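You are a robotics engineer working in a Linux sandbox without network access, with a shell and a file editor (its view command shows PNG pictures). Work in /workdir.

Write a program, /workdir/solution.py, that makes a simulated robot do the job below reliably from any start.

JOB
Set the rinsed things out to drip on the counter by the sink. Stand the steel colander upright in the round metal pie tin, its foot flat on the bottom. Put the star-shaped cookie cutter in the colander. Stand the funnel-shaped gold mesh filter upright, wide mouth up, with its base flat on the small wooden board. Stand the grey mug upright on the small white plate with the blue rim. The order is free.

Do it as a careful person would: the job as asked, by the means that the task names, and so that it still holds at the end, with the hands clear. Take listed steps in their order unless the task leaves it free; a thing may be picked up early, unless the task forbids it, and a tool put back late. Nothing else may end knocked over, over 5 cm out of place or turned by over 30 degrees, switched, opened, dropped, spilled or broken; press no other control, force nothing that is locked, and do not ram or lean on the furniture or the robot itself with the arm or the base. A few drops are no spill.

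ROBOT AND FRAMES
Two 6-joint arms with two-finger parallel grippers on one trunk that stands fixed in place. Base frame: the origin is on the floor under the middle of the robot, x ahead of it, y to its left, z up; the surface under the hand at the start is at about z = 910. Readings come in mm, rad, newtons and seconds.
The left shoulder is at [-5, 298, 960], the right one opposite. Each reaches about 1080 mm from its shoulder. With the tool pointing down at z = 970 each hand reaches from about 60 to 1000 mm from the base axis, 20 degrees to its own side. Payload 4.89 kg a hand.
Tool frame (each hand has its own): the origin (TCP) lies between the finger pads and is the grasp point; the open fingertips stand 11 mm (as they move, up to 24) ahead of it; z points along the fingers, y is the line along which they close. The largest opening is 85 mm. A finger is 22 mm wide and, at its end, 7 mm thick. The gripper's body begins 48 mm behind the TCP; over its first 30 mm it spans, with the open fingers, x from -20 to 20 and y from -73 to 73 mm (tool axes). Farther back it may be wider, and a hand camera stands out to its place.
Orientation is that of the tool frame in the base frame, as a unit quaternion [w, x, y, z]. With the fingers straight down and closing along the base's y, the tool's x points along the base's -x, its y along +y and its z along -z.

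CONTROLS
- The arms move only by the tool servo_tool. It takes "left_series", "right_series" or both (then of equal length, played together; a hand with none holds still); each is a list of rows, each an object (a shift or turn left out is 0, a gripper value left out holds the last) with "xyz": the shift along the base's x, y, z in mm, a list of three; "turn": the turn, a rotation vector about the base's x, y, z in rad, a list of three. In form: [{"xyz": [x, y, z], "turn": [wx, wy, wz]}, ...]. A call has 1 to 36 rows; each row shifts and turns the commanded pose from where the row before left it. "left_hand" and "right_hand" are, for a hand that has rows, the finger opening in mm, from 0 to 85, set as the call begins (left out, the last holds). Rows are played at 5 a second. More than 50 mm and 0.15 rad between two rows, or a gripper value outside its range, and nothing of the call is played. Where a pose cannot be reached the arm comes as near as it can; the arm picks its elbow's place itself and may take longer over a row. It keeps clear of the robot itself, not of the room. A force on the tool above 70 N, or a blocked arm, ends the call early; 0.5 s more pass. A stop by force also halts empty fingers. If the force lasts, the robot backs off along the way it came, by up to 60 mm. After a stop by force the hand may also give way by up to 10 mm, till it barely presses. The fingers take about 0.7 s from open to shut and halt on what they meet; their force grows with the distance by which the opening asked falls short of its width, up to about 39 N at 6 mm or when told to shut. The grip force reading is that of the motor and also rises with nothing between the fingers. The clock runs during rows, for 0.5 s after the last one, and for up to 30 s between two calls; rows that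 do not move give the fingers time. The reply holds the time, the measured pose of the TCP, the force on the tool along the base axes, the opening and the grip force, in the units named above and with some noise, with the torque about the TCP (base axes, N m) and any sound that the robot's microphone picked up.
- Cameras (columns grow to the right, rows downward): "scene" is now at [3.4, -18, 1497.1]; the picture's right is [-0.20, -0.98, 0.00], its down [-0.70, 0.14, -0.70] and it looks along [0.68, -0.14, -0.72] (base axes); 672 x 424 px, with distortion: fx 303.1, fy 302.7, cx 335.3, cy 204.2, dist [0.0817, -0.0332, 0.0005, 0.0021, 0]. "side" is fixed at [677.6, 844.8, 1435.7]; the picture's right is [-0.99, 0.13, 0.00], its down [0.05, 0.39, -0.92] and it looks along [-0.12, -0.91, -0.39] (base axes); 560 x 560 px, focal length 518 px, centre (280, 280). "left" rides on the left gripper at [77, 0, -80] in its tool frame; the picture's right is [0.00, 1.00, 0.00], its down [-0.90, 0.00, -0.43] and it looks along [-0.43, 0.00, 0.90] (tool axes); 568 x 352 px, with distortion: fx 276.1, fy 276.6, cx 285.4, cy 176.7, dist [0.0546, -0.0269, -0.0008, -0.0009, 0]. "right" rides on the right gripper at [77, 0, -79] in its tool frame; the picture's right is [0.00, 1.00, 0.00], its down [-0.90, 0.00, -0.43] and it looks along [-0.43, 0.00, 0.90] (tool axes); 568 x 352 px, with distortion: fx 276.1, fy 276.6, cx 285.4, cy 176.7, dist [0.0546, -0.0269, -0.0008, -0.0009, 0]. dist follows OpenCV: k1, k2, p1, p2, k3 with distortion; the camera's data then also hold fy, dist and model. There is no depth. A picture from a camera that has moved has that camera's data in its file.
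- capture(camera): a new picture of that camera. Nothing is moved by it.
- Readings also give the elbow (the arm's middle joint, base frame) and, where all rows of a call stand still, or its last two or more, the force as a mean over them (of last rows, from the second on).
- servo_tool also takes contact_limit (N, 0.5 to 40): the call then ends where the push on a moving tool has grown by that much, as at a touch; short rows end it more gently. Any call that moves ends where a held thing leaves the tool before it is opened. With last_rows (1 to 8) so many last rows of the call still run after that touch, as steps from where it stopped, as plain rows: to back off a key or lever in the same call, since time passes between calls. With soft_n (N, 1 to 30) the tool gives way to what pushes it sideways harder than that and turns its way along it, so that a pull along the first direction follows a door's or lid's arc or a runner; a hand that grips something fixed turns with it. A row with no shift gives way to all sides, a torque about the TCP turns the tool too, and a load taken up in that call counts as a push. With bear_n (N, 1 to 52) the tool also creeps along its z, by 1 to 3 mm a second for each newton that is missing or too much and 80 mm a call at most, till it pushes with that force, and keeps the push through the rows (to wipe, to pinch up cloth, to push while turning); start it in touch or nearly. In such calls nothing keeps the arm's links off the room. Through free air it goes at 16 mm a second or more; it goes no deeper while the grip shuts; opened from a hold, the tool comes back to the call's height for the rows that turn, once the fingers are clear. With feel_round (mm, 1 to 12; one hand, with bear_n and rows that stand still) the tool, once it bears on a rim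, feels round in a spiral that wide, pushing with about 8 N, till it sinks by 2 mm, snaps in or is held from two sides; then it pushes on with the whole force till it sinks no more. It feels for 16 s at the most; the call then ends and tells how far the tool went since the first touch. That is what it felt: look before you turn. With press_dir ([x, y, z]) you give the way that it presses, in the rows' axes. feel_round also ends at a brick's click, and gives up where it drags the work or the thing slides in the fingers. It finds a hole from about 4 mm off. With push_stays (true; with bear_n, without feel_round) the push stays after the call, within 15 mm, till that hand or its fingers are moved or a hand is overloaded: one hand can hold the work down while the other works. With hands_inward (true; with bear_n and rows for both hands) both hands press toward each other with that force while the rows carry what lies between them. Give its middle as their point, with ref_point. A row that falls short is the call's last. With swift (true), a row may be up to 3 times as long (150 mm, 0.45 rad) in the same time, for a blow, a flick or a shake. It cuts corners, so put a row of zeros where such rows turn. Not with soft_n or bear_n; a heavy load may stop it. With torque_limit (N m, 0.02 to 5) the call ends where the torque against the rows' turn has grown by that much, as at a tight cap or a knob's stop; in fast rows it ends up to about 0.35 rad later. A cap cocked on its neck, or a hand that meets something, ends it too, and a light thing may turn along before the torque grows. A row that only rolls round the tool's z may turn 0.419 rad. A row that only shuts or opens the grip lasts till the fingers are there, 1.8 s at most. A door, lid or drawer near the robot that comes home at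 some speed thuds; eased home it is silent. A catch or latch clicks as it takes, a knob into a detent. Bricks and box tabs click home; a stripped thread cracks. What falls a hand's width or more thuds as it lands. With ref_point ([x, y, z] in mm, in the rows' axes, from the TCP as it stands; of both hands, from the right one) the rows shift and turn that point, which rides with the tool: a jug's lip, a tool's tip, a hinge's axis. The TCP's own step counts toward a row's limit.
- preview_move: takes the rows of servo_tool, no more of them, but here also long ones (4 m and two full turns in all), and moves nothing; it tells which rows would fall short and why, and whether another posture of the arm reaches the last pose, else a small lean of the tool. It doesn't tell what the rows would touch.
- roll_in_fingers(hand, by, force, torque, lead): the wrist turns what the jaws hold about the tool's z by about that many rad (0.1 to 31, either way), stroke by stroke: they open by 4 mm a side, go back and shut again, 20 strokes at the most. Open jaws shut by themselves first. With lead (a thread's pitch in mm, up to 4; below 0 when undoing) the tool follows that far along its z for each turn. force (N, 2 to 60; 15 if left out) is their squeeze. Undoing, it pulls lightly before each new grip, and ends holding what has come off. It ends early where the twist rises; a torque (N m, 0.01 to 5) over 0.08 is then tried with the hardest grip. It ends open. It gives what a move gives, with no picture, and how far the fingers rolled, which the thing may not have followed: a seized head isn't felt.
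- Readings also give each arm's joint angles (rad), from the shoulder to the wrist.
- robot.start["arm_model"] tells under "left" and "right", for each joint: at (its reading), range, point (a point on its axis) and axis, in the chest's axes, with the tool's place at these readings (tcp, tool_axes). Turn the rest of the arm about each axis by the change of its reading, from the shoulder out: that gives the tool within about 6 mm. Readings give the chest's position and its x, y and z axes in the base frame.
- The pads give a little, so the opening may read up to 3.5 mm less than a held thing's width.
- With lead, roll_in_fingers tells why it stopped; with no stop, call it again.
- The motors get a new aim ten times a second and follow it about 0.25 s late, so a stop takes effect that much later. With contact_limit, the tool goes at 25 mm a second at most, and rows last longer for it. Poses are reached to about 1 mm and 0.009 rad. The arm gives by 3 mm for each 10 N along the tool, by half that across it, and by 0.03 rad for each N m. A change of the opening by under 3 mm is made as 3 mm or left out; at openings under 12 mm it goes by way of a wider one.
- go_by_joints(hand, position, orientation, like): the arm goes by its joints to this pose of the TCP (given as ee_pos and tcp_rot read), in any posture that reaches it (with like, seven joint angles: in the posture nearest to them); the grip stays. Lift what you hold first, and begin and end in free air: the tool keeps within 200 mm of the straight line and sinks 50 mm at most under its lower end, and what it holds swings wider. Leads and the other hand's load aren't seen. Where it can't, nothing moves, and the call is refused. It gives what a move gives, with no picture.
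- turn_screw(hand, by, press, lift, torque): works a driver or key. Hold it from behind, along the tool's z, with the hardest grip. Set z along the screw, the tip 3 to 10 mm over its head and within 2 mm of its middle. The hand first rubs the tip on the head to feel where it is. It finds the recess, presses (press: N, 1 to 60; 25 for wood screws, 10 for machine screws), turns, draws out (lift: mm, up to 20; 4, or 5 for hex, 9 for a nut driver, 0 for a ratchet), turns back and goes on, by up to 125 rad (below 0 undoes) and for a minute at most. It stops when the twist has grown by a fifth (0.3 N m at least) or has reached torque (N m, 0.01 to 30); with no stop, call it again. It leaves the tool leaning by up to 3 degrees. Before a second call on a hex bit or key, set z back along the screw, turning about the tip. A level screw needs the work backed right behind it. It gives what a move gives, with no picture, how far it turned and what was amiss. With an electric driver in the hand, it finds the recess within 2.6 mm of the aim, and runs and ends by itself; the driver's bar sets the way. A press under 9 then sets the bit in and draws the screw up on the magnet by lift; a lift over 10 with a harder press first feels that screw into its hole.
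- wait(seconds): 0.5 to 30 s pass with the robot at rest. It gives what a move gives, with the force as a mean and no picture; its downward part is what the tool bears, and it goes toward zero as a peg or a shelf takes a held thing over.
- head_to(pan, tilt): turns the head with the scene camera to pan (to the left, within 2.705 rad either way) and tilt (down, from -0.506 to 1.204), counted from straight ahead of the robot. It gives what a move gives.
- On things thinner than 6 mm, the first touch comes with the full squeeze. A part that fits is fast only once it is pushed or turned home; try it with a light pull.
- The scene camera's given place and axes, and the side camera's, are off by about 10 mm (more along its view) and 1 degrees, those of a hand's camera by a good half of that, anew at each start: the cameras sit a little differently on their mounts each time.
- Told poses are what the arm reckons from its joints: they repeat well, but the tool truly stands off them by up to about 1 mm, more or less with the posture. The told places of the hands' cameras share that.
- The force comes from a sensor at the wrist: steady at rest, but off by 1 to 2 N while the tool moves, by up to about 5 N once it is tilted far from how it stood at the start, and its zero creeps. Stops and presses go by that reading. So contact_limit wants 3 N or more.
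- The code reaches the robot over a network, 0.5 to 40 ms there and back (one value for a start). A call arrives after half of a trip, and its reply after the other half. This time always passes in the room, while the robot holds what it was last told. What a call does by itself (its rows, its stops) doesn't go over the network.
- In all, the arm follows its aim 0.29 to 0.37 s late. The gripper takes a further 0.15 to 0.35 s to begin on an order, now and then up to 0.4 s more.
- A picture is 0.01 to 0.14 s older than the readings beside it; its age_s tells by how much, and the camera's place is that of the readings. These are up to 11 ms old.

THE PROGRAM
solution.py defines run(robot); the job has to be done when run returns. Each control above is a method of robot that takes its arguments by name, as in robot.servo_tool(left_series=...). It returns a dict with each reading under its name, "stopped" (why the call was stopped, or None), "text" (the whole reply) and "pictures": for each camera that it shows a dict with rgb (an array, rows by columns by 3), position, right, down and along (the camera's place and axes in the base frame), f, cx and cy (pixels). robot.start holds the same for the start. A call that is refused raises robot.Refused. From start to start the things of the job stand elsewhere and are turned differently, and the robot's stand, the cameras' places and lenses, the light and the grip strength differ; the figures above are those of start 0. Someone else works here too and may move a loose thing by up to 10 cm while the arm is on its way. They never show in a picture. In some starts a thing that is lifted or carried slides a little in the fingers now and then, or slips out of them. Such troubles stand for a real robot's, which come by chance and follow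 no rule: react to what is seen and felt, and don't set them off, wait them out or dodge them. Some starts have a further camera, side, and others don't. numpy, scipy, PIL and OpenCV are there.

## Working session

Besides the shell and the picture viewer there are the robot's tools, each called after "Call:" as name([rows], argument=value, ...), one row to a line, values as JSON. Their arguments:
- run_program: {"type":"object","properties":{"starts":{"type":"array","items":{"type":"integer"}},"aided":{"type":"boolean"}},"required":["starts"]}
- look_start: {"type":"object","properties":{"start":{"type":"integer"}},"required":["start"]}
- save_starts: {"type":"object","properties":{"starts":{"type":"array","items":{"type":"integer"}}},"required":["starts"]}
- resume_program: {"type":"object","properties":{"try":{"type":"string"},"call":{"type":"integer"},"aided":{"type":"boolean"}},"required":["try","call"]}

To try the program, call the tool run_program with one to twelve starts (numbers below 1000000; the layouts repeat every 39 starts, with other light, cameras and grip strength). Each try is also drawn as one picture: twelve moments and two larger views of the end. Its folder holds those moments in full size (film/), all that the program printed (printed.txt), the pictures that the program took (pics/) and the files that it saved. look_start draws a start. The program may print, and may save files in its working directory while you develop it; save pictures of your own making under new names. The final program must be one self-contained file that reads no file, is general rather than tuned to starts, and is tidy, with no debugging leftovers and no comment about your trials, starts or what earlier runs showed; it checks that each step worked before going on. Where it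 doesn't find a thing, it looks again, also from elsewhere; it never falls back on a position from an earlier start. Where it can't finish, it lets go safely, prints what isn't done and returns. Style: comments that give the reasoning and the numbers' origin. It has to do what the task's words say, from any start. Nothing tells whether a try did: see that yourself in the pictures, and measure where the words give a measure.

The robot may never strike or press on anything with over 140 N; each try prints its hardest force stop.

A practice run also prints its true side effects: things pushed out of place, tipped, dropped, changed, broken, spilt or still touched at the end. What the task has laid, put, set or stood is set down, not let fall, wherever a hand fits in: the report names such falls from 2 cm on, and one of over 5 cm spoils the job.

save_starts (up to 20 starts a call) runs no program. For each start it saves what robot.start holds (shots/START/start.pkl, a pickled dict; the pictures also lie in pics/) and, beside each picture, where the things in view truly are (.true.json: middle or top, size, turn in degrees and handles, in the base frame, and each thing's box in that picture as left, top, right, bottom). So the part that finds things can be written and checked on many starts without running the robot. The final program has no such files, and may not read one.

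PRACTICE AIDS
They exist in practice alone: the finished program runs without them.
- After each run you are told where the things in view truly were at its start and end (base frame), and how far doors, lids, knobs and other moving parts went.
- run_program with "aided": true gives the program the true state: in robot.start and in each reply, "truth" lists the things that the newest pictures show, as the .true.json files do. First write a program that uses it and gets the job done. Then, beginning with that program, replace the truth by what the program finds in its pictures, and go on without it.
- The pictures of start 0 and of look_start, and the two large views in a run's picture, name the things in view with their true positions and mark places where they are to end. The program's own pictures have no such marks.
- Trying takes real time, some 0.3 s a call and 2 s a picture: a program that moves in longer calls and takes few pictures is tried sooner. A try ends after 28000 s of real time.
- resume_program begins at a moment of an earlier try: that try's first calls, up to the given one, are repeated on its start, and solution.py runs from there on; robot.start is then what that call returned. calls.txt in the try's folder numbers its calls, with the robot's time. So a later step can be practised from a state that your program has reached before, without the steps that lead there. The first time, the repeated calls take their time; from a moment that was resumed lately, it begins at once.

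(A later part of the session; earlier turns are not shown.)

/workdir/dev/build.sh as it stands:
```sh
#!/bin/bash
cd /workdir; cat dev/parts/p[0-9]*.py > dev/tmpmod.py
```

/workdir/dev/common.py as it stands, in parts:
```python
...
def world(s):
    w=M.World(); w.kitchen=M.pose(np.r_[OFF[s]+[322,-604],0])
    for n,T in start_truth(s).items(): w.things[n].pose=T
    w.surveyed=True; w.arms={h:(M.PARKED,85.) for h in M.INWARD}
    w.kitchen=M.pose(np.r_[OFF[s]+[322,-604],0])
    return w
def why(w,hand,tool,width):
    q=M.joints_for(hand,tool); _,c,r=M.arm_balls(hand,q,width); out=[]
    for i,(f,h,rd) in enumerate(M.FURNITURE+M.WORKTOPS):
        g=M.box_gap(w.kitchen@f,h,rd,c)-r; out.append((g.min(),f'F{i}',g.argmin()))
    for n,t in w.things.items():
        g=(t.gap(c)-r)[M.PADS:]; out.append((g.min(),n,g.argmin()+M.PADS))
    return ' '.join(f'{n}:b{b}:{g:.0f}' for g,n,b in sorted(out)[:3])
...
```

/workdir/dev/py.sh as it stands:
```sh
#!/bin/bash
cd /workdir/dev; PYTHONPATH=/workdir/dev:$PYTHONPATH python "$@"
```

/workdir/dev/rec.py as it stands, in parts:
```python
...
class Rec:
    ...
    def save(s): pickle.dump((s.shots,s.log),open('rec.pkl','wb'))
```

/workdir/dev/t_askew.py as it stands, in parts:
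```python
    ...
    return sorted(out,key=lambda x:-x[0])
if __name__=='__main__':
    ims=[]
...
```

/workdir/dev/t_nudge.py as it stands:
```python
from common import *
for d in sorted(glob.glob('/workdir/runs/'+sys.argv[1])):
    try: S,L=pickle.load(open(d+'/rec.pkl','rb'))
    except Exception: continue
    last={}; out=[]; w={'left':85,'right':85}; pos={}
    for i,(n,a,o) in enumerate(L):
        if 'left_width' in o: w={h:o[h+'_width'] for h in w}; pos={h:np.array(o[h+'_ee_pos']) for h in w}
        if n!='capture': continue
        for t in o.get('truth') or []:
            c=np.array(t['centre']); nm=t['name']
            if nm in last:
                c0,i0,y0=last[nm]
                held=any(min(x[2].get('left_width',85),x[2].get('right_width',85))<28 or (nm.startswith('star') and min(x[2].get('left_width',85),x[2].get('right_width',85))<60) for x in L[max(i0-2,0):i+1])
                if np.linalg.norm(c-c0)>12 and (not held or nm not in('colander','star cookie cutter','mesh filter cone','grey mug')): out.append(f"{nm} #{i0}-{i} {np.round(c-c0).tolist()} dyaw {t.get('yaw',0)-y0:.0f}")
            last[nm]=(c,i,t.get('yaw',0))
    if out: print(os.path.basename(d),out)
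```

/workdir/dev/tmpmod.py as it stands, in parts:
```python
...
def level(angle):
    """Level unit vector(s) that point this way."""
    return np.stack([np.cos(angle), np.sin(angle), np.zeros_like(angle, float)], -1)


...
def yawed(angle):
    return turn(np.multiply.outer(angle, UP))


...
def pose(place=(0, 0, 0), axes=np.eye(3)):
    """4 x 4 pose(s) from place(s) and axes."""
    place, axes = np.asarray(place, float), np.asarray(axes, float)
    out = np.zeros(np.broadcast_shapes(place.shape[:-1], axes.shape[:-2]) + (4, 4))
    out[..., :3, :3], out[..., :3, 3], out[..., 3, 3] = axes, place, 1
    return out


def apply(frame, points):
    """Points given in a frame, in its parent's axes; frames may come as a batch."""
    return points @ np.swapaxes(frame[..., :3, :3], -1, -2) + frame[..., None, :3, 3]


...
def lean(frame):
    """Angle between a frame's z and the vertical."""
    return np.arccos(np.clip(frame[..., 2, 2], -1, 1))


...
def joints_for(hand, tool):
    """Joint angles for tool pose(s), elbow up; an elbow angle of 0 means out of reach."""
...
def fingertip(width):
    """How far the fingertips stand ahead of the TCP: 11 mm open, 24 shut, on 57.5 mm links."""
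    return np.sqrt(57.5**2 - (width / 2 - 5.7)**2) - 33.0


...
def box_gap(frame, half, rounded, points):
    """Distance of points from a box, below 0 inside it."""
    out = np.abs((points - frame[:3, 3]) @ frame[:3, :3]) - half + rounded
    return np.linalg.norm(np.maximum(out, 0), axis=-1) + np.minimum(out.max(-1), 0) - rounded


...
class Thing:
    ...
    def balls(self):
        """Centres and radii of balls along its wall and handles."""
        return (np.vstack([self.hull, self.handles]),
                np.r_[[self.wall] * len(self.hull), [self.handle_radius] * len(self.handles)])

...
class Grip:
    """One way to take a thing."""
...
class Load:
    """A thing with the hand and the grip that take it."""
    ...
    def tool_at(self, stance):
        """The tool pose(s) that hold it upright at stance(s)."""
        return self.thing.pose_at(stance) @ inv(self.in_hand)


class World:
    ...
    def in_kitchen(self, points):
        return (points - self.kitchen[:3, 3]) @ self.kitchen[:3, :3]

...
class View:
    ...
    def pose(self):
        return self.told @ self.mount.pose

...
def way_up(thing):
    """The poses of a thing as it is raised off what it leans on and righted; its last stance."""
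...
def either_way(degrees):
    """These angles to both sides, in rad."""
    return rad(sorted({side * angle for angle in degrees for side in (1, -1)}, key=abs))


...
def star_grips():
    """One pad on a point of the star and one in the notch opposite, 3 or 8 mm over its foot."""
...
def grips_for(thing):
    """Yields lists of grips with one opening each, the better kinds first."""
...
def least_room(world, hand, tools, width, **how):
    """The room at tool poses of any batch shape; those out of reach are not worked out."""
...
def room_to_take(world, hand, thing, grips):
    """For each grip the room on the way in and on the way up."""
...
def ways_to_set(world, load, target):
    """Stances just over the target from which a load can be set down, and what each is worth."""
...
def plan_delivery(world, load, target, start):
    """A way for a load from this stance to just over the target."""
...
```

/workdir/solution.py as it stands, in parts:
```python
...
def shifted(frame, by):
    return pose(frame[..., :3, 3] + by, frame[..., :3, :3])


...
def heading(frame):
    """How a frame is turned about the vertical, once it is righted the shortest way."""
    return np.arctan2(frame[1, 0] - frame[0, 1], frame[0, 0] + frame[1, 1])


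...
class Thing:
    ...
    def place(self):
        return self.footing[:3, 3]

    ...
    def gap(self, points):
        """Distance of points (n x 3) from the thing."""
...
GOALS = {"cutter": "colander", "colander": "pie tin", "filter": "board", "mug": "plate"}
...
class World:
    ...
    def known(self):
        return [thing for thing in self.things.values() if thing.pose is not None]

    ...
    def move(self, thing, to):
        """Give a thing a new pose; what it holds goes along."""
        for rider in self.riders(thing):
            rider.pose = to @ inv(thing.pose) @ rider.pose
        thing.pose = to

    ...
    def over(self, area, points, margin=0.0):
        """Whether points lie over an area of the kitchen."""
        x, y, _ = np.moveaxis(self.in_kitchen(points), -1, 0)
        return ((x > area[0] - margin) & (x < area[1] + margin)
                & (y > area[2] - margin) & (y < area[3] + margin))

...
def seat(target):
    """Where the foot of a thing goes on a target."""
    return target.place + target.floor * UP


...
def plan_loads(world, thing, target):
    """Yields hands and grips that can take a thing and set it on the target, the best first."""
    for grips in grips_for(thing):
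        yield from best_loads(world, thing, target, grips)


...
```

```bash
cd /workdir/dev && bash build.sh && cat > t_87.py <<'E'
from common import *
w=world(9); print(w.kitchen[:3,3]); c=w.things['cutter']; y=np.radians(-88)
c.pose=M.pose(np.array([615,-603,910.])-2.9*M.level(y),M.yawed(y))
print('kitchen coords',w.in_kitchen(c.place))
pts=M.apply(c.pose,c.balls[0])
print('gap to furniture',[round(M.box_gap(w.kitchen@f,h,r,pts).min(),1) for f,h,r in M.FURNITURE])
for grips in M.grips_for(c):
    for hand in M.INWARD:
        room=M.room_to_take(w,hand,c,grips)
        print(hand,grips[0].opening,np.sort(room)[::-1][:8])
        for i in np.argsort(-room)[:4]:
            T=c.pose@grips[i].tool
            ld=M.Load(c,hand,grips[i])
            print('   slant %.0f'%(180-np.degrees(M.lean(T))),T[:3,2],why(w,hand,T,grips[i].opening),'set',M.ways_to_set(w,ld,w.things['colander'])[1].max())
E
./py.sh t_87.py; ./py.sh t_nudge.py '0[12]*' 2>&1 | tail -40
```

```text
[ 272. -604.    0.]
kitchen coords [342.9   3.9 910. ]
gap to furniture [np.float64(240.7), np.float64(374.0), np.float64(401.0), np.float64(631.0), np.float64(374.0), np.float64(546.8), np.float64(5.4), np.float64(283.6), np.float64(193.7), np.float64(762.4), np.float64(978.1), np.float64(993.5), np.float64(1134.8), np.float64(944.3)]
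left 76.0 [-inf -inf -inf -inf -inf -inf -inf -inf]
   slant 0 [ 0.  0. -1.] F14:b0:-44 colander:b62:-31 pie tin:b27:-15 set 10.20080782707183
   slant 0 [ 0.  0. -1.] F14:b0:-44 colander:b62:-31 pie tin:b45:-15 set 10.20080782707183
   slant 0 [ 0.  0. -1.] F14:b0:-41 colander:b62:-30 pie tin:b39:-13 set 13.327267261530675
   slant 0 [ 0.  0. -1.] F14:b0:-41 colander:b62:-30 pie tin:b33:-13 set 13.327267261530665
right 76.0 [ 8.1  8.1  7.3  5.   5.   2.3 -3.2 -3.2]
   slant 30 [-0.1 -0.5 -0.9] F6:b81:8 F14:b8:9 cutter:b30:20 set -inf
   slant 30 [-0.1 -0.5 -0.9] F6:b81:8 F14:b8:14 cutter:b30:24 set -inf
   slant 40 [-0.2 -0.6 -0.8] board:b52:7 F6:b0:12 F14:b8:13 set -inf
   slant 40 [-0.2 -0.6 -0.8] F6:b53:5 F14:b0:8 cutter:b36:20 set -inf
left 62.0 [-inf -inf -inf -inf -inf -inf -inf -inf]
   slant 0 [ 0.  0. -1.] F14:b0:-48 colander:b62:-31 pie tin:b27:-14 set 10.20080782707183
   slant 0 [ 0.  0. -1.] F14:b0:-48 colander:b62:-31 pie tin:b45:-14 set 10.20080782707183
   slant 0 [ 0.  0. -1.] F14:b0:-45 colander:b62:-30 pie tin:b27:-14 set 13.327267261530675
   slant 0 [ 0.  0. -1.] F14:b0:-45 colander:b62:-30 pie tin:b45:-14 set 13.327267261530665
right 62.0 [ 8.   8.   7.3  5.   5.   2.3 -3.2 -3.2]
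   slant 30 [-0.1 -0.5 -0.9] F6:b0:8 F14:b8:10 cutter:b30:17 set -inf
   slant 30 [-0.1 -0.5 -0.9] F14:b8:5 F6:b0:8 cutter:b30:13 set -inf
   slant 40 [-0.2 -0.6 -0.8] board:b52:7 F6:b0:9 F14:b8:10 set -inf
   slant 40 [-0.2 -0.6 -0.8] F6:b53:5 F14:b0:5 cutter:b36:12 set -inf
014_start12 ['star cookie cutter #20-25 [-43.0, -15.0, 0.0] dyaw -3', 'star cookie cutter #25-29 [-32.0, -11.0, 0.0] dyaw -1']
014_start17 ['colander #62-65 [1.0, -19.0, -13.0] dyaw 1']
014_start24 ['colander #68-70 [8.0, 12.0, -2.0] dyaw -1']
014_start29 ['mesh filter cone #62-66 [-57.0, -14.0, 0.0] dyaw -1', 'mesh filter cone #66-70 [-12.0, -3.0, 0.0] dyaw 0']
014_start31 ['mesh filter cone #75-79 [34.0, -31.0, 0.0] dyaw 0']
014_start33 ['star cookie cutter #16-18 [39.0, 54.0, 0.0] dyaw -4', 'star cookie cutter #18-22 [9.0, 13.0, 0.0] dyaw 0']
014_start8 ['pie tin #59-65 [-2.0, -19.0, 0.0] dyaw 0']
015_start24 ['colander #96-98 [14.0, 22.0, -6.0] dyaw -4']
015_start8 ['grey mug #216-221 [-4.0, -4.0, -32.0] dyaw 8']
016_start0 ['mesh filter cone #125-128 [65.0, -11.0, 0.0] dyaw 0', 'mesh filter cone #128-130 [19.0, -4.0, 0.0] dyaw 0']
016_start31 ['pie tin #75-81 [1.0, -14.0, 0.0] dyaw 2']
016_start37 ['star cookie cutter #21-26 [35.0, -48.0, 0.0] dyaw 5', 'pie tin #219-225 [12.0, -15.0, 0.0] dyaw 1']
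018_start51 ['grey mug #95-97 [0.0, 1.0, 21.0] dyaw 0', 'grey mug #97-99 [-56.0, -87.0, 2.0] dyaw 0', 'grey mug #99-101 [-57.0, -87.0, 1.0] dyaw -1', 'grey mug #101-105 [0.0, 1.0, -28.0] dyaw 0']
018_start52 ['grey mug #114-116 [1.0, -1.0, 21.0] dyaw 0', 'grey mug #118-120 [-49.0, -96.0, 0.0] dyaw -1', 'grey mug #120-122 [-49.0, -96.0, -1.0] dyaw 1', 'grey mug #122-126 [1.0, 1.0, -30.0] dyaw 0']
018_start55 ['grey mug #121-123 [0.0, 0.0, 23.0] dyaw 0', 'grey mug #125-127 [5.0, -46.0, 1.0] dyaw -20', 'grey mug #127-129 [6.0, -43.0, -1.0] dyaw -19', 'grey mug #129-131 [7.0, -41.0, -1.0] dyaw -20', 'grey mug #131-133 [8.0, -42.0, 1.0] dyaw -22', 'grey mug #133-135 [-39.0, -23.0, 0.0] dyaw 343', 'grey mug #135-137 [-37.0, -23.0, 1.0] dyaw -18', 'grey mug #137-139 [-36.0, -24.0, -2.0] dyaw -18', 'grey mug #139-143 [0.0, 0.0, -20.0] dyaw 0', 'grey mug #143-145 [0.0, -1.0, 20.0] dyaw 0', 'grey mug #147-151 [0.0, -1.0, -21.0] dyaw 0', 'grey mug #151-153 [0.0, 1.0, 21.0] dyaw 0', 'grey mug #155-159 [0.0, 1.0, -20.0] dyaw 0', 'grey mug #159-161 [0.0, -1.0, 20.0] dyaw 0', 'grey mug #163-167 [0.0, 0.0, -21.0] dyaw 0', 'grey mug #167-169 [0.0, 0.0, 21.0] dyaw 0', 'grey mug #178-180 [37.0, 24.0, 0.0] dyaw 18', 'grey mug #180-182 [37.0, 23.0, 0.0] dyaw 18', 'grey mug #182-184 [40.0, 23.0, 1.0] dyaw -342', 'grey mug #184-186 [-9.0, 42.0, -1.0] dyaw 20', 'grey mug #186-188 [-8.0, 40.0, 1.0] dyaw 20', 'grey mug #188-190 [-4.0, 46.0, -1.0] dyaw 21', 'grey mug #190-192 [-5.0, 46.0, -1.0] dyaw 21', 'grey mug #193-197 [-1.0, 0.0, -16.0] dyaw 0', 'grey mug #216-218 [0.0, 0.0, 23.0] dyaw 1', 'grey mug #220-222 [15.0, -93.0, -2.0] dyaw -18', 'grey mug #222-224 [18.0, -91.0, 1.0] dyaw -17', 'grey mug #224-226 [-61.0, -39.0, 0.0] dyaw -13', 'grey mug #226-228 [-61.0, -39.0, 0.0] dyaw -13', 'grey mug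 #228-232 [1.0, 0.0, -23.0] dyaw 0', 'grey mug #232-234 [-1.0, 0.0, 23.0] dyaw 0', 'grey mug #240-244 [-1.0, -2.0, -22.0] dyaw 0', 'grey mug #244-246 [0.0, 1.0, 21.0] dyaw 0', 'grey mug #248-252 [-1.0, 1.0, -23.0] dyaw 0', 'grey mug #252-254 [0.0, 0.0, 22.0] dyaw 0', 'grey mug #256-260 [-1.0, 2.0, -23.0] dyaw 0', 'grey mug #260-262 [0.0, -1.0, 22.0] dyaw 0', 'grey mug #275-277 [61.0, 40.0, 0.0] dyaw 12', 'grey mug #277-279 [60.0, 39.0, -1.0] dyaw 11', 'grey mug #279-281 [-16.0, 90.0, 2.0] dyaw 19', 'grey mug #281-283 [-15.0, 96.0, -1.0] dyaw 19', 'grey mug #284-288 [-2.0, 0.0, -19.0] dyaw 0', 'grey mug #321-323 [0.0, -1.0, 22.0] dyaw 0', 'grey mug #325-327 [14.0, -43.0, 2.0] dyaw -18', 'grey mug #327-329 [15.0, -41.0, -1.0] dyaw -17', 'grey mug #329-331 [18.0, -40.0, -1.0] dyaw -18', 'grey mug #331-333 [-38.0, -31.0, 1.0] dyaw -20', 'grey mug #333-335 [-32.0, -28.0, 0.0] dyaw 338', 'grey mug #335-337 [-32.0, -29.0, 0.0] dyaw -20', 'grey mug #337-339 [-31.0, -31.0, -2.0] dyaw -19', 'grey mug #339-343 [1.0, 0.0, -20.0] dyaw 0', 'grey mug #343-345 [0.0, 0.0, 20.0] dyaw 0', 'grey mug #347-351 [-1.0, 1.0, -20.0] dyaw 0', 'grey mug #351-353 [0.0, 0.0, 21.0] dyaw 0', 'grey mug #355-359 [0.0, 0.0, -21.0] dyaw 0', 'grey mug #359-361 [0.0, 0.0, 20.0] dyaw 0', 'grey mug #363-367 [-1.0, 0.0, -21.0] dyaw 0', 'grey mug #367-369 [1.0, 0.0, 21.0] dyaw 0', 'grey mug #378-380 [29.0, 31.0, 0.0] dyaw 20', 'grey mug #380-382 [33.0, 29.0, 1.0] dyaw 20', 'grey mug #382-384 [33.0, 30.0, 0.0] dyaw -340', 'grey mug #384-386 [36.0, 30.0, 0.0] dyaw 20', 'grey mug #386-388 [-16.0, 40.0, -1.0] dyaw 19', 'grey mug #388-390 [-14.0, 42.0, -1.0] dyaw 18', 'grey mug #390-392 [-15.0, 43.0, 2.0] dyaw 18', 'grey mug #393-397 [-2.0, -1.0, -19.0] dyaw -1', 'grey mug #419-421 [0.0, 2.0, 23.0] dyaw 0', 'grey mug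 #423-425 [17.0, -93.0, 1.0] dyaw -18', 'grey mug #425-427 [20.0, -90.0, 0.0] dyaw -17', 'grey mug #427-429 [-61.0, -41.0, 0.0] dyaw -12', 'grey mug #429-431 [-60.0, -42.0, 0.0] dyaw -13', 'grey mug #431-435 [0.0, 1.0, -21.0] dyaw 0', 'grey mug #435-437 [1.0, 0.0, 21.0] dyaw 0', 'grey mug #439-443 [-1.0, -1.0, -21.0] dyaw 0', 'grey mug #443-445 [0.0, 0.0, 20.0] dyaw 1', 'grey mug #447-451 [1.0, 0.0, -22.0] dyaw 0', 'grey mug #451-453 [0.0, 0.0, 21.0] dyaw 0', 'grey mug #459-463 [-2.0, -1.0, -22.0] dyaw 0', 'grey mug #463-465 [0.0, 0.0, 21.0] dyaw 0', 'grey mug #478-480 [60.0, 41.0, -2.0] dyaw 12', 'grey mug #480-482 [59.0, 42.0, 1.0] dyaw 12', 'grey mug #482-484 [-17.0, 92.0, -1.0] dyaw 19', 'grey mug #484-486 [-18.0, 91.0, -2.0] dyaw 18', 'grey mug #487-491 [-3.0, 2.0, -14.0] dyaw -1', 'grey mug #516-518 [0.0, 0.0, 22.0] dyaw 0', 'grey mug #520-522 [13.0, -42.0, 2.0] dyaw -20', 'grey mug #522-524 [15.0, -42.0, -1.0] dyaw -20', 'grey mug #524-526 [16.0, -39.0, 0.0] dyaw -18', 'grey mug #526-528 [-34.0, -31.0, 1.0] dyaw -25', 'grey mug #528-530 [-34.0, -29.0, 1.0] dyaw 338', 'grey mug #530-532 [-29.0, -30.0, -2.0] dyaw -22', 'grey mug #532-534 [-27.0, -31.0, 1.0] dyaw -23', 'grey mug #534-538 [-1.0, 1.0, -23.0] dyaw 0', 'grey mug #538-540 [1.0, 0.0, 23.0] dyaw 0', 'grey mug #542-546 [0.0, -1.0, -23.0] dyaw 0', 'grey mug #546-548 [0.0, 0.0, 23.0] dyaw 0', 'grey mug #550-554 [-1.0, 0.0, -22.0] dyaw 0', 'grey mug #554-556 [1.0, 0.0, 22.0] dyaw 0', 'grey mug #558-562 [0.0, 0.0, -23.0] dyaw 0', 'grey mug #562-564 [0.0, 0.0, 23.0] dyaw -1', 'grey mug #573-575 [28.0, 30.0, 0.0] dyaw 22', 'grey mug #575-577 [30.0, 29.0, -1.0] dyaw 22', 'grey mug #577-579 [33.0, 31.0, 0.0] dyaw -337', 'grey mug #579-581 [35.0, 29.0, 1.0] dyaw 22', 'grey mug #581-583 [-16.0, 41.0, -1.0] dyaw 20', 'grey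 mug #583-585 [-15.0, 43.0, -1.0] dyaw 21', 'grey mug #585-587 [-13.0, 40.0, 0.0] dyaw 20', 'grey mug #588-592 [-2.0, 1.0, -17.0] dyaw -1', 'grey mug #592-600 [-7.0, -12.0, -5.0] dyaw -11', 'grey mug #642-644 [1.0, 0.0, 22.0] dyaw 1', 'grey mug #646-648 [17.0, -44.0, 0.0] dyaw -20', 'grey mug #648-650 [16.0, -38.0, 0.0] dyaw -19', 'grey mug #650-652 [16.0, -38.0, -1.0] dyaw -20', 'grey mug #652-654 [-34.0, -29.0, 1.0] dyaw -22', 'grey mug #654-656 [-31.0, -29.0, 0.0] dyaw 338', 'grey mug #656-658 [-30.0, -27.0, 1.0] dyaw -23', 'grey mug #658-660 [-26.0, -31.0, -1.0] dyaw -22', 'grey mug #660-664 [-1.0, -1.0, -22.0] dyaw 0', 'grey mug #664-666 [0.0, 0.0, 23.0] dyaw -1', 'grey mug #668-672 [0.0, -1.0, -22.0] dyaw 0', 'grey mug #672-674 [1.0, 0.0, 22.0] dyaw 0', 'grey mug #676-680 [0.0, 0.0, -24.0] dyaw 0', 'grey mug #680-682 [1.0, 1.0, 23.0] dyaw 0', 'grey mug #684-688 [1.0, 0.0, -23.0] dyaw 0', 'grey mug #688-690 [0.0, 0.0, 23.0] dyaw 0', 'grey mug #699-701 [25.0, 31.0, -1.0] dyaw 22', 'grey mug #701-703 [30.0, 28.0, -1.0] dyaw 22', 'grey mug #703-705 [29.0, 29.0, 2.0] dyaw -337', 'grey mug #705-707 [35.0, 29.0, -2.0] dyaw 23', 'grey mug #707-709 [-16.0, 37.0, 1.0] dyaw 19', 'grey mug #709-711 [-17.0, 40.0, -1.0] dyaw 20', 'grey mug #711-713 [-16.0, 42.0, 0.0] dyaw 21', 'grey mug #714-717 [-3.0, 2.0, -17.0] dyaw 0', 'grey mug #736-738 [-1.0, 0.0, 23.0] dyaw 0', 'grey mug #738-740 [27.0, -89.0, 0.0] dyaw 0', 'grey mug #740-742 [25.0, -90.0, 0.0] dyaw -1', 'grey mug #742-744 [-56.0, -44.0, 1.0] dyaw 0', 'grey mug #744-746 [-55.0, -43.0, -1.0] dyaw 0', 'grey mug #746-750 [2.0, 0.0, -26.0] dyaw 0']
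018_start58 ['grey mug #119-121 [1.0, 1.0, 22.0] dyaw 0', 'grey mug #121-123 [-19.0, -121.0, 3.0] dyaw -1', 'grey mug #123-125 [-16.0, -122.0, 0.0] dyaw 0', 'grey mug #125-129 [0.0, -1.0, -28.0] dyaw 0']
018_start63 ['grey mug #112-114 [-1.0, 0.0, 21.0] dyaw 0', 'grey mug #114-116 [43.0, -132.0, 2.0] dyaw -1', 'grey mug #116-118 [-74.0, -56.0, 1.0] dyaw 3', 'grey mug #118-120 [-73.0, -56.0, 1.0] dyaw 1', 'grey mug #120-124 [2.0, 1.0, -28.0] dyaw -1']
018_start64 ['grey mug #113-115 [1.0, 0.0, 21.0] dyaw -1', 'grey mug #115-117 [-16.0, -114.0, 0.0] dyaw 1', 'grey mug #117-119 [-17.0, -113.0, 1.0] dyaw 0', 'grey mug #120-122 [17.0, 113.0, 0.0] dyaw 0', 'grey mug #122-124 [17.0, 114.0, -1.0] dyaw -1', 'grey mug #125-129 [-1.0, 1.0, -21.0] dyaw -1', 'grey mug #147-149 [0.0, 0.0, 24.0] dyaw 0', 'grey mug #153-155 [-17.0, -115.0, 0.0] dyaw 0', 'grey mug #155-157 [-17.0, -114.0, 2.0] dyaw 0', 'grey mug #157-161 [2.0, 2.0, -37.0] dyaw 1', 'grey mug #161-164 [12.0, -1.0, -1.0] dyaw -2']
019_start23 ['grey mug #102-104 [0.0, 0.0, 20.0] dyaw 0', 'grey mug #104-106 [-15.0, -110.0, 2.0] dyaw 0', 'grey mug #108-110 [-15.0, -111.0, 2.0] dyaw 0', 'grey mug #110-114 [0.0, 3.0, -25.0] dyaw 0']
019_start4 ['star cookie cutter #17-21 [17.0, -49.0, 0.0] dyaw 1', 'star cookie cutter #21-23 [15.0, -42.0, 0.0] dyaw 1', 'grey mug #102-104 [0.0, -1.0, 21.0] dyaw 0', 'grey mug #104-106 [-28.0, -123.0, 2.0] dyaw 8', 'grey mug #106-108 [-29.0, -125.0, -2.0] dyaw 11', 'grey mug #108-112 [1.0, -1.0, -24.0] dyaw 0', 'grey mug #112-114 [0.0, 3.0, 25.0] dyaw 1', 'grey mug #116-120 [0.0, 1.0, -26.0] dyaw -1']
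019_start49 ['grey mug #103-105 [1.0, 0.0, 19.0] dyaw 0', 'grey mug #107-109 [-19.0, -94.0, 0.0] dyaw 0', 'grey mug #109-111 [-21.0, -93.0, -1.0] dyaw 0', 'grey mug #115-119 [-1.0, 1.0, -27.0] dyaw 0']
020_start53 ['grey mug #110-112 [2.0, 0.0, 22.0] dyaw -3', 'grey mug #114-116 [-44.0, -90.0, -19.0] dyaw -2', 'grey mug #122-126 [6.0, -11.0, -5.0] dyaw -11', 'grey mug #164-166 [-1.0, 14.0, 14.0] dyaw 0', 'grey mug #170-173 [0.0, 1.0, -19.0] dyaw 0', 'grey mug #173-180 [0.0, -18.0, -5.0] dyaw -12', 'grey mug #218-220 [0.0, 0.0, 31.0] dyaw 0', 'grey mug #220-222 [-1.0, 16.0, 1.0] dyaw 1', 'grey mug #222-224 [-13.0, -44.0, -1.0] dyaw -20', 'grey mug #224-226 [-14.0, -43.0, 0.0] dyaw -19', 'grey mug #226-228 [-19.0, -45.0, -1.0] dyaw -21', 'grey mug #228-230 [19.0, 43.0, 1.0] dyaw 20', 'grey mug #230-232 [15.0, 45.0, 1.0] dyaw 20', 'grey mug #232-234 [13.0, 45.0, -1.0] dyaw 20', 'grey mug #238-241 [1.0, 0.0, -27.0] dyaw 0', 'grey mug #241-248 [2.0, -15.0, -3.0] dyaw -2', 'grey mug #261-263 [-2.0, 2.0, 19.0] dyaw 2', 'grey mug #263-265 [0.0, 13.0, 9.0] dyaw 0', 'grey mug #265-267 [-56.0, -114.0, -3.0] dyaw 0', 'grey mug #267-271 [5.0, 0.0, -27.0] dyaw -1']
020_start54 ['grey mug #101-103 [-1.0, 0.0, 21.0] dyaw 0', 'grey mug #103-105 [-31.0, -78.0, 1.0] dyaw -10', 'grey mug #105-107 [-32.0, -78.0, 0.0] dyaw -10', 'grey mug #107-109 [-31.0, -78.0, 0.0] dyaw -14', 'grey mug #109-113 [1.0, 1.0, -26.0] dyaw 0']
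020_start56 ['grey mug #95-97 [-2.0, 0.0, 21.0] dyaw 0', 'grey mug #97-99 [-31.0, -102.0, 2.0] dyaw 0', 'grey mug #99-101 [-32.0, -101.0, 1.0] dyaw 0', 'grey mug #101-105 [-1.0, 0.0, -28.0] dyaw 0']
020_start57 ['grey mug #114-116 [-2.0, 0.0, 21.0] dyaw 0', 'grey mug #116-118 [-3.0, -120.0, 2.0] dyaw 0', 'grey mug #118-120 [-2.0, -119.0, 0.0] dyaw 0', 'grey mug #120-124 [2.0, 0.0, -25.0] dyaw 0']
020_start59 ['grey mug #122-124 [0.0, 0.0, 21.0] dyaw 0', 'grey mug #124-126 [-61.0, -103.0, 2.0] dyaw 8', 'grey mug #126-128 [-60.0, -104.0, 2.0] dyaw 7', 'grey mug #128-132 [-1.0, -2.0, -29.0] dyaw 0']
020_start60 ['grey mug #95-97 [-1.0, -1.0, 21.0] dyaw 0', 'grey mug #99-101 [-15.0, -88.0, -1.0] dyaw 0', 'grey mug #101-103 [-13.0, -88.0, 0.0] dyaw 0', 'grey mug #103-107 [1.0, 2.0, -29.0] dyaw 0']
020_start61 ['grey mug #117-119 [-1.0, 0.0, 22.0] dyaw 0', 'grey mug #119-121 [-36.0, -94.0, 2.0] dyaw 0', 'grey mug #121-123 [-34.0, -93.0, 2.0] dyaw 0', 'grey mug #123-127 [-2.0, 1.0, -29.0] dyaw 0']
020_start62 ['grey mug #101-103 [0.0, 0.0, 20.0] dyaw 0', 'grey mug #103-105 [-19.0, -111.0, 3.0] dyaw 7', 'grey mug #105-107 [-17.0, -112.0, 2.0] dyaw 8', 'grey mug #107-111 [0.0, -1.0, -29.0] dyaw 0']
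020_start66 ['grey mug #106-108 [0.0, 0.0, 20.0] dyaw 0', 'grey mug #108-110 [-17.0, -114.0, 3.0] dyaw 0', 'grey mug #110-112 [-15.0, -113.0, 1.0] dyaw 0', 'grey mug #116-120 [1.0, -1.0, -27.0] dyaw -2']
020_start67 ['grey mug #96-98 [1.0, -1.0, 21.0] dyaw 0', 'grey mug #98-100 [-15.0, -110.0, 1.0] dyaw 0', 'grey mug #100-102 [-13.0, -109.0, 2.0] dyaw 0', 'grey mug #102-106 [0.0, 1.0, -27.0] dyaw 0']
020_start68 ['grey mug #100-102 [0.0, -1.0, 22.0] dyaw 0', 'grey mug #102-104 [-60.0, -89.0, 1.0] dyaw 15', 'grey mug #104-106 [-57.0, -91.0, 0.0] dyaw 16', 'grey mug #106-110 [-1.0, 2.0, -27.0] dyaw 0']
022_start53 ['grey mug #126-128 [1.0, 0.0, 20.0] dyaw 0', 'grey mug #130-132 [-52.0, -96.0, 1.0] dyaw 0', 'grey mug #132-134 [-51.0, -96.0, -1.0] dyaw 0', 'grey mug #134-138 [1.0, 2.0, -30.0] dyaw 0']
022_start70 ['grey mug #97-99 [0.0, 0.0, 21.0] dyaw 0', 'grey mug #99-101 [-24.0, -91.0, 1.0] dyaw -15', 'grey mug #101-103 [-21.0, -91.0, 2.0] dyaw -15', 'grey mug #103-107 [1.0, 1.0, -28.0] dyaw 0']
022_start71 ['star cookie cutter #21-23 [27.0, 64.0, 0.0] dyaw -1', 'grey mug #113-115 [-1.0, 0.0, 20.0] dyaw 0', 'grey mug #115-117 [-27.0, -125.0, 3.0] dyaw 0', 'grey mug #117-119 [-29.0, -126.0, 2.0] dyaw 0', 'grey mug #119-123 [0.0, 1.0, -28.0] dyaw 0']
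022_start73 ['star cookie cutter #20-25 [-8.0, 93.0, 0.0] dyaw 2', 'grey mug #110-112 [0.0, 0.0, 21.0] dyaw 0', 'grey mug #112-114 [-24.0, -40.0, 8.0] dyaw 0', 'grey mug #114-116 [-46.0, -84.0, 0.0] dyaw 0', 'grey mug #116-118 [-48.0, -84.0, -1.0] dyaw 0', 'grey mug #118-122 [-2.0, -1.0, -32.0] dyaw 0']
022_start74 ['star cookie cutter #17-21 [-12.0, -58.0, 0.0] dyaw 2', 'star cookie cutter #21-23 [-3.0, -13.0, 0.0] dyaw 0']
022_start75 ['star cookie cutter #17-21 [-56.0, -1.0, 0.0] dyaw 1', 'grey mug #107-109 [1.0, 0.0, 21.0] dyaw 0', 'grey mug #109-111 [-19.0, -42.0, 6.0] dyaw 3', 'grey mug #111-113 [-35.0, -83.0, -1.0] dyaw 6', 'grey mug #113-115 [-35.0, -84.0, 1.0] dyaw 6', 'grey mug #115-119 [-2.0, 1.0, -31.0] dyaw 0']
022_start77 ['grey mug #96-98 [0.0, 1.0, 20.0] dyaw 0', 'grey mug #98-100 [10.0, -87.0, 3.0] dyaw 0', 'grey mug #100-102 [9.0, -86.0, 3.0] dyaw 0', 'grey mug #102-104 [-123.0, -53.0, 0.0] dyaw 0', 'grey mug #104-108 [2.0, 1.0, -29.0] dyaw 0']
022_start79 ['grey mug #111-113 [0.0, 0.0, 21.0] dyaw 0', 'grey mug #113-115 [-40.0, -92.0, 3.0] dyaw -15', 'grey mug #115-117 [-42.0, -91.0, 2.0] dyaw -13', 'grey mug #117-121 [0.0, 0.0, -30.0] dyaw 0']
```

```bash
cd /workdir && python - <<'E'
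from PIL import Image
ims=[Image.open(f'runs/023_start87/pics/{n}_right.png') for n in ('022','025','027','083')]
W,H=ims[0].size
m=Image.new('RGB',(2*W,2*H))
for i,im in enumerate(ims): m.paste(im.point(lambda v:min(255,int(255*(v/255)**0.7))),((i%2)*W,(i//2)*H))
m.save('dev/m1.png')
E
```

```text
(no output)
```

View /workdir/dev/m1.png

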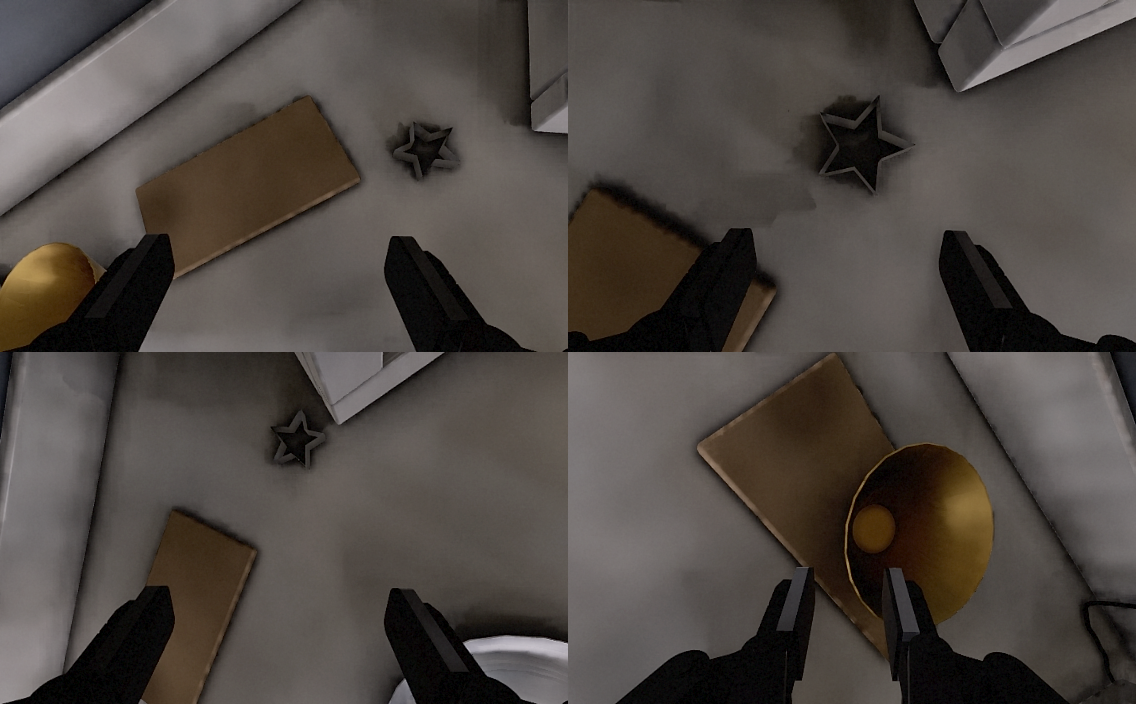

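```bash
cd /workdir/dev && cp -r parts parts_v5 && cp /workdir/solution.py sol_v5.py && cat > t_mc.py <<'E'
from common import *
def nudge(w,n,rng,clear=5):
    t=w.things[n]; P=t.pose.copy()
    for _ in range(200):
        t.pose=M.shifted(P,rng.uniform(45,100)*M.level(rng.uniform(0,2*np.pi))); pts=M.apply(t.pose,t.balls[0]); k=w.in_kitchen(pts)
        if t.place[2]>915 and not w.over(M.SINK,t.place,-t.foot): continue
        if t.place[2]<915 and w.over(M.SINK,pts).any(): continue
        foot=k[pts[:,2]<t.place[2]+5]
        if (foot[:,0].min()<5 and foot[:,1].max()>-5) or w.over(M.BASINS,M.apply(w.kitchen,foot)).any(): continue
        if min(M.box_gap(w.kitchen@f,h,r,pts).min() for f,h,r in M.FURNITURE)<clear-4: continue
        if min(min(o.gap(pts).min(),t.gap(M.apply(o.pose,o.balls[0])).min(),np.linalg.norm(o.place-t.place)-max(o.radius,t.radius)) for o in w.known() if o is not t)<clear: continue
        return True
    t.pose=P; return False
def done(w,a):
    th,tg=w.things[a],w.things[M.GOALS[a]]
    w.move(th,M.pose(M.seat(tg),M.yawed(M.heading(th.pose))))
def case(n,s):
    w=world(s%39); order=list(M.GOALS)
    for a in order[:order.index(n)]: done(w,a)
    return w if nudge(w,n,np.random.default_rng(s)) else None
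def plannable(w,n):
    return any(True for _ in M.plan_loads(w,w.things[n],w.things[M.GOALS[n]]))
if __name__=='__main__':
  n=sys.argv[1]; bad=[]; cnt=0; t0=time.time()
  for s in eval(sys.argv[2]):
    if s%39==3: continue
    w=case(n,s)
    if w is None: continue
    cnt+=1
    if plannable(w,n): continue
    at=w.in_kitchen(w.things[n].place); order=list(M.GOALS)
    for a in order[order.index(n)+1:]: done(w,a)
    later=plannable(w,n)
    print(n,s,at,'later ok' if later else 'NEVER',flush=True); bad.append(s)
  print(n,len(bad),'of',cnt,bad,'%.0f s'%(time.time()-t0))
E
export OMP_NUM_THREADS=1 OPENBLAS_NUM_THREADS=1
(timeout 560 ./py.sh t_mc.py cutter 'range(0,156)' > o1.txt 2>&1 &) ; timeout 560 ./py.sh t_mc.py filter 'range(0,117)' > o2.txt 2>&1; sleep 5; cat o1.txt o2.txt
```

```text
cutter 5 [519.  -18.4 910. ] NEVER
cutter 18 [452.2  -3.8 910. ] NEVER
cutter 19 [293.5  29.3 910. ] NEVER
cutter 27 [439.3 -32.1 910. ] NEVER
cutter 41 [234.4 -36.3 910. ] NEVER
cutter 44 [553.3  52.1 910. ] NEVER
cutter 46 [323.5  14.4 910. ] NEVER
cutter 48 [290.2  22.4 910. ] NEVER
cutter 49 [283.9  19.9 910. ] NEVER
cutter 50 [496.    1.2 910. ] NEVER
cutter 52 [286.1  25.9 910. ] NEVER
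cutter 58 [277.7  17.4 910. ] NEVER
cutter 66 [381.9 -28.6 910. ] NEVER
cutter 84 [337.   23.9 910. ] NEVER
cutter 87 [360.8 -14.8 910. ] NEVER
cutter 89 [461.3   1.5 910. ] NEVER
cutter 94 [282.   17.4 910. ] NEVER
cutter 96 [457.2 -22.9 910. ] NEVER
cutter 100 [563.3 137.6 910. ] NEVER
cutter 119 [212.5 -36.4 910. ] NEVER
cutter 122 [565.2 104.9 910. ] NEVER
cutter 124 [386.4 -30.  910. ] NEVER
filter 0 of 114 [] 123 s
```

```bash
cd /workdir/dev && export OMP_NUM_THREADS=1 OPENBLAS_NUM_THREADS=1; cat o1.txt | tail -8
(timeout 560 ./py.sh t_mc.py mug 'range(0,156)' > o1.txt 2>&1 &) ; timeout 560 ./py.sh t_mc.py colander 'range(0,117)' > o2.txt 2>&1; sleep 100; cat o1.txt o2.txt
```

```text
cutter 87 [360.8 -14.8 910. ] NEVER
cutter 89 [461.3   1.5 910. ] NEVER
cutter 94 [282.   17.4 910. ] NEVER
cutter 96 [457.2 -22.9 910. ] NEVER
cutter 100 [563.3 137.6 910. ] NEVER
cutter 119 [212.5 -36.4 910. ] NEVER
cutter 122 [565.2 104.9 910. ] NEVER
cutter 124 [386.4 -30.  910. ] NEVER
mug 0 of 152 [] 74 s
cutter 147 [512.9 -29.3 910. ] NEVER
cutter 23 of 152 [5, 18, 19, 27, 41, 44, 46, 48, 49, 50, 52, 58, 66, 84, 87, 89, 94, 96, 100, 119, 122, 124, 147] 146 s
colander 0 of 0 [] 71 s
```

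```bash
cd /workdir/dev && export OMP_NUM_THREADS=1 OPENBLAS_NUM_THREADS=1; cat > t_mc2.py <<'E'
from t_mc import *
import itertools
def grips(slants,opening,twists=(0,),way=50.,rolls=(0,)):
    G=[]
    for point, slant, high, flip,roll in itertools.product(range(5), M.either_way(slants), (3, 8), (1, -1),M.either_way(rolls)):
        out = M.level(point * 2 * np.pi / 5)
        y, z = flip * out, np.sin(slant) * np.cross(M.UP, out) - np.cos(slant) * M.UP
        tip = 4 * out + (high + 11 * abs(np.sin(slant))) * M.UP + 5 * z * [1, 1, 0]
        G.append(M.Grip(M.pose(tip - M.fingertip(52) * z, np.c_[np.cross(y, z), y, z]),opening, 52.0, way, 0)); G[-1].sl=np.degrees(slant)
    return G
for s in [5, 18, 19, 27, 41, 44, 46, 48, 49, 50, 52, 58, 66, 84, 87, 89, 94, 96, 100, 119, 122, 124, 147]:
    w=case('cutter',s); c=w.things['cutter']; pts=M.apply(c.pose,c.balls[0])
    gap=min(M.box_gap(w.kitchen@f,h,r,pts).min() for f,h,r in M.FURNITURE)
    G=grips([0,15,30,40,50,60,68],62.)
    room=np.max([M.room_to_take(w,h,c,G) for h in M.INWARD],0); sl=np.abs([g.sl for g in G]).round()
    i=room.argmax()
    print(s,w.in_kitchen(c.place)[:2],'gap %.0f'%gap,{int(a):round(room[sl==a].max()) if np.isfinite(room[sl==a].max()) else None for a in np.unique(sl)},why(w,'right',c.pose@G[i].tool,62.),flush=True)
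E
./py.sh t_mc2.py
```

```text
5 [519.  -18.4] gap 18 {0: -59, 15: -48, 30: -28, 40: -11, 50: 1, 60: -4, 68: -50} F8:b32:1 F14:b0:5 F6:b81:8
18 [452.2  -3.8] gap 78 {0: -59, 15: -40, 30: -6, 40: 19, 50: 13, 60: -12, 68: -41} F14:b8:5 cutter:b30:12 F6:b81:19
19 [293.5  29.3] gap 9 {0: -14, 15: 23, 30: 25, 40: 24, 50: 23, 60: -11, 68: -16} F14:b8:10 cutter:b42:17 F6:b0:35
27 [439.3 -32.1] gap 45 {0: -59, 15: -48, 30: -4, 40: -4, 50: 4, 60: 6, 68: -36} F14:b0:9 board:b63:12 cutter:b36:13
41 [234.4 -36.3] gap 3 {0: -24, 15: 10, 30: 11, 40: 12, 50: 11, 60: -8, 68: -33} F14:b8:5 F6:b12:12 cutter:b42:12
44 [553.3  52.1] gap 9 {0: None, 15: -9, 30: -2, 40: 1, 50: 3, 60: 5, 68: -31} F0:b32:5 F14:b0:9 board:b63:11
46 [323.5  14.4] gap 5 {0: -26, 15: 4, 30: 22, 40: 7, 50: 23, 60: 5, 68: -22} F14:b0:10 cutter:b36:15 F6:b20:23
48 [290.2  22.4] gap 9 {0: -19, 15: 18, 30: 25, 40: 24, 50: 23, 60: -5, 68: -7} F14:b8:10 cutter:b42:17 F6:b12:31
49 [283.9  19.9] gap 14 {0: -19, 15: 20, 30: 18, 40: 9, 50: 23, 60: -3, 68: -3} F14:b0:10 cutter:b24:15 F6:b8:24
50 [496.    1.2] gap 40 {0: -59, 15: -34, 30: -13, 40: 10, 50: 16, 60: 1, 68: -53} F14:b0:5 cutter:b36:11 F8:b32:16
52 [286.1  25.9] gap 11 {0: -13, 15: 23, 30: 25, 40: 13, 50: 14, 60: 4, 68: -29} F14:b8:10 cutter:b42:17 pie tin:b53:25
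58 [277.7  17.4] gap 12 {0: -17, 15: 22, 30: 25, 40: 24, 50: 23, 60: -7, 68: -19} F14:b8:10 cutter:b42:17 F6:b12:26
66 [381.9 -28.6] gap 7 {0: -59, 15: -26, 30: -4, 40: 1, 50: 4, 60: 5, 68: -26} F14:b0:4 F6:b20:5 cutter:b36:11
84 [337.   23.9] gap 20 {0: -11, 15: 4, 30: 9, 40: 13, 50: 9, 60: 2, 68: -35} F14:b0:5 cutter:b36:12 F6:b53:15
87 [360.8 -14.8] gap 5 {0: -33, 15: -25, 30: -12, 40: -5, 50: 3, 60: -13, 68: -42} F14:b0:5 F6:b81:7 cutter:b36:11
89 [461.3   1.5] gap 74 {0: -59, 15: -40, 30: -7, 40: 13, 50: 23, 60: 1, 68: -46} F14:b0:10 cutter:b24:15 pie tin:b81:26
94 [282.   17.4] gap 12 {0: -19, 15: 16, 30: 14, 40: 6, 50: 16, 60: -2, 68: -4} F14:b8:5 cutter:b30:13 F6:b0:16
96 [457.2 -22.9] gap 68 {0: -59, 15: -40, 30: -19, 40: 6, 50: 4, 60: -11, 68: -36} F14:b8:5 F6:b81:6 cutter:b30:12
100 [563.3 137.6] gap 25 {0: -5, 15: 4, 30: 2, 40: 8, 50: 9, 60: 5, 68: -41} F0:b32:9 F14:b0:10 cutter:b36:15
119 [212.5 -36.4] gap 19 {0: -9, 15: 25, 30: 25, 40: 24, 50: 23, 60: 3, 68: -34} F14:b8:10 cutter:b42:18 F6:b12:25
122 [565.2 104.9] gap 19 {0: None, 15: 4, 30: 11, 40: 19, 50: 19, 60: -9, 68: -46} F14:b0:10 cutter:b24:15 board:b25:19
124 [386.4 -30. ] gap 12 {0: None, 15: -8, 30: 0, 40: 2, 50: -1, 60: -13, 68: -33} colander:b56:2 board:b52:9 F14:b8:10
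147 [512.9 -29.3] gap 23 {0: -59, 15: -57, 30: -33, 40: -11, 50: -10, 60: -9, 68: -30} F8:b32:-9 F14:b0:4 cutter:b36:11
```

```bash
cd /workdir/dev && export OMP_NUM_THREADS=1 OPENBLAS_NUM_THREADS=1; cat > t_mc3.py <<'E'
from t_mc import *
for s in [19,48,119,18,84]:
    w=case('cutter',s); c=w.things['cutter']; tg=w.things['colander']
    grips=M.star_grips(); hand='right'
    room=M.room_to_take(w,hand,c,grips)
    print(s)
    for i in np.argsort(-room)[:8]:
        if room[i]<4: break
        T=c.pose@grips[i].tool; ld=M.Load(c,hand,grips[i])
        st,val=M.ways_to_set(w,ld,tg)
        msg=''
        if np.isfinite(val.max()):
            try: M.plan_delivery(w,ld,tg,M.way_up(c)[1]); msg='ok'
            except M.NoRoom as x: msg=str(x)
            s0=M.way_up(c)[1]
            msg+=' start room %.0f'%w.room(hand,M.joints_for(hand,ld.tool_at(s0[None])),52,ld,alone=True)[0]
        else:
            st[:,2]=M.seat(tg)[2]; tools=ld.tool_at(st)
            r=M.least_room(w,hand,tools,52,load=ld,at=['colander','cutter']); r2=M.least_room(w,hand,tools,76,but=[c],at=['colander','cutter'])
            msg='held %.0f open %.0f '%(r.max(),r2.max())+why(w,hand,tools[r.argmax()],52)
        print('   slant %.0f room %.0f'%(180-np.degrees(M.lean(T)),room[i]),'camera up' if T[2,0]>0 else 'camera down','set %.0f'%val.max(),msg)
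E
./py.sh t_mc3.py
```

```text
19
   slant 30 room 32 camera down set -inf held -2 open -2 colander:b51:-10 F14:b8:31 F1:b81:43
   slant 30 room 30 camera down set -inf held -2 open -2 colander:b50:-10 F14:b8:31 F1:b66:66
   slant 30 room 28 camera down set -inf held -1 open -1 colander:b49:-9 F14:b8:26 F16:b53:61
   slant 30 room 28 camera down set -inf held -1 open -1 colander:b49:-9 F14:b8:26 pie tin:b81:122
   slant 40 room 27 camera down set -inf held -8 open -8 colander:b49:-12 F14:b8:31 F1:b81:39
   slant 40 room 27 camera down set -inf held -8 open -8 colander:b49:-12 F14:b8:31 F16:b53:119
   slant 15 room 23 camera down set -inf held -8 open -8 colander:b53:-16 F14:b8:25 F16:b38:144
   slant 15 room 23 camera down set -inf held -9 open -9 colander:b53:-17 F14:b8:30 F16:b38:146
48
   slant 30 room 32 camera down set -inf held -2 open -2 colander:b51:-10 F14:b8:31 F1:b66:53
   slant 30 room 28 camera down set -inf held -1 open -1 colander:b49:-9 F14:b8:26 F1:b66:75
   slant 40 room 27 camera down set -inf held -8 open -8 colander:b49:-12 F14:b8:31 F16:b53:64
   slant 30 room 23 camera down set -inf held -1 open -1 colander:b49:-9 F14:b8:26 pie tin:b52:125
   slant 30 room 23 camera down set -inf held -2 open -2 colander:b50:-10 F14:b8:31 F16:b44:135
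   slant 40 room 22 camera down set -inf held -12 open -12 colander:b70:-12 F14:b8:26 pie tin:b82:87
   slant 15 room 18 camera down set -inf held -8 open -8 colander:b53:-16 F14:b8:25 F16:b52:99
   slant 15 room 18 camera down set -inf held -9 open -9 colander:b53:-17 F14:b8:30 F16:b38:149
119
   slant 40 room 27 camera down set -inf held -8 open -8 colander:b49:-12 F16:b52:31 F14:b8:31
   slant 30 room 27 camera down set -inf held -1 open -1 colander:b49:-9 F14:b8:26 F16:b12:71
   slant 30 room 27 camera down set -inf held -2 open -2 colander:b51:-10 F14:b8:31 F1:b81:51
   slant 15 room 25 camera down set -inf held -9 open -9 colander:b53:-17 F14:b8:30 F16:b0:64
   slant 15 room 25 camera down set -inf held -8 open -8 colander:b53:-16 F14:b8:25 F16:b0:63
   slant 40 room 22 camera down set -inf held -12 open -12 colander:b70:-12 F14:b8:26 F16:b52:43
   slant 40 room 22 camera down set -inf held -8 open -8 colander:b49:-12 F14:b8:31 F16:b0:76
   slant 40 room 22 camera down set -inf held -12 open -12 colander:b70:-12 F14:b8:26 F16:b44:56
18
   slant 40 room 19 camera down set -inf held -12 open -12 colander:b70:-12 F14:b8:26 pie tin:b81:126
   slant 40 room 19 camera up set -inf held -12 open -12 colander:b70:-12 F14:b0:26 F1:b81:45
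   slant 40 room 19 camera down set -inf held -8 open -8 colander:b49:-12 F14:b8:31 F16:b53:104
   slant 40 room 19 camera up set -inf held -8 open -8 colander:b70:-8 F14:b0:31 F1:b81:42
   slant 40 room 15 camera down set -inf held -8 open -8 colander:b49:-12 F14:b8:31 pie tin:b52:108
   slant 40 room 15 camera down set -inf held -12 open -12 colander:b70:-12 F14:b8:26 pie tin:b81:122
   slant 40 room 12 camera up set -inf held -12 open -12 colander:b70:-12 F14:b0:26 F1:b81:45
   slant 40 room 12 camera up set -inf held -8 open -8 colander:b70:-8 F14:b0:31 pie tin:b81:120
84
   slant 40 room 13 camera up set -inf held -8 open -8 colander:b70:-8 F14:b0:31 F1:b81:41
   slant 40 room 13 camera up set -inf held -12 open -12 colander:b70:-12 F14:b0:26 F1:b81:45
   slant 40 room 12 camera down set -inf held -12 open -12 colander:b70:-12 F14:b8:26 pie tin:b52:67
   slant 40 room 12 camera down set -inf held -8 open -8 colander:b49:-12 F14:b8:31 pie tin:b81:114
   slant 30 room 11 camera down set -inf held -1 open -1 colander:b49:-9 F14:b8:26 F1:b66:67
   slant 30 room 11 camera down set -inf held -2 open -2 colander:b51:-10 F14:b8:31 F1:b66:58
   slant 30 room 9 camera down set -inf held -2 open -2 colander:b50:-10 F14:b8:31 F1:b66:58
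   slant 30 room 9 camera down set -inf held -1 open -1 colander:b49:-9 F14:b8:26 F1:b81:56
```

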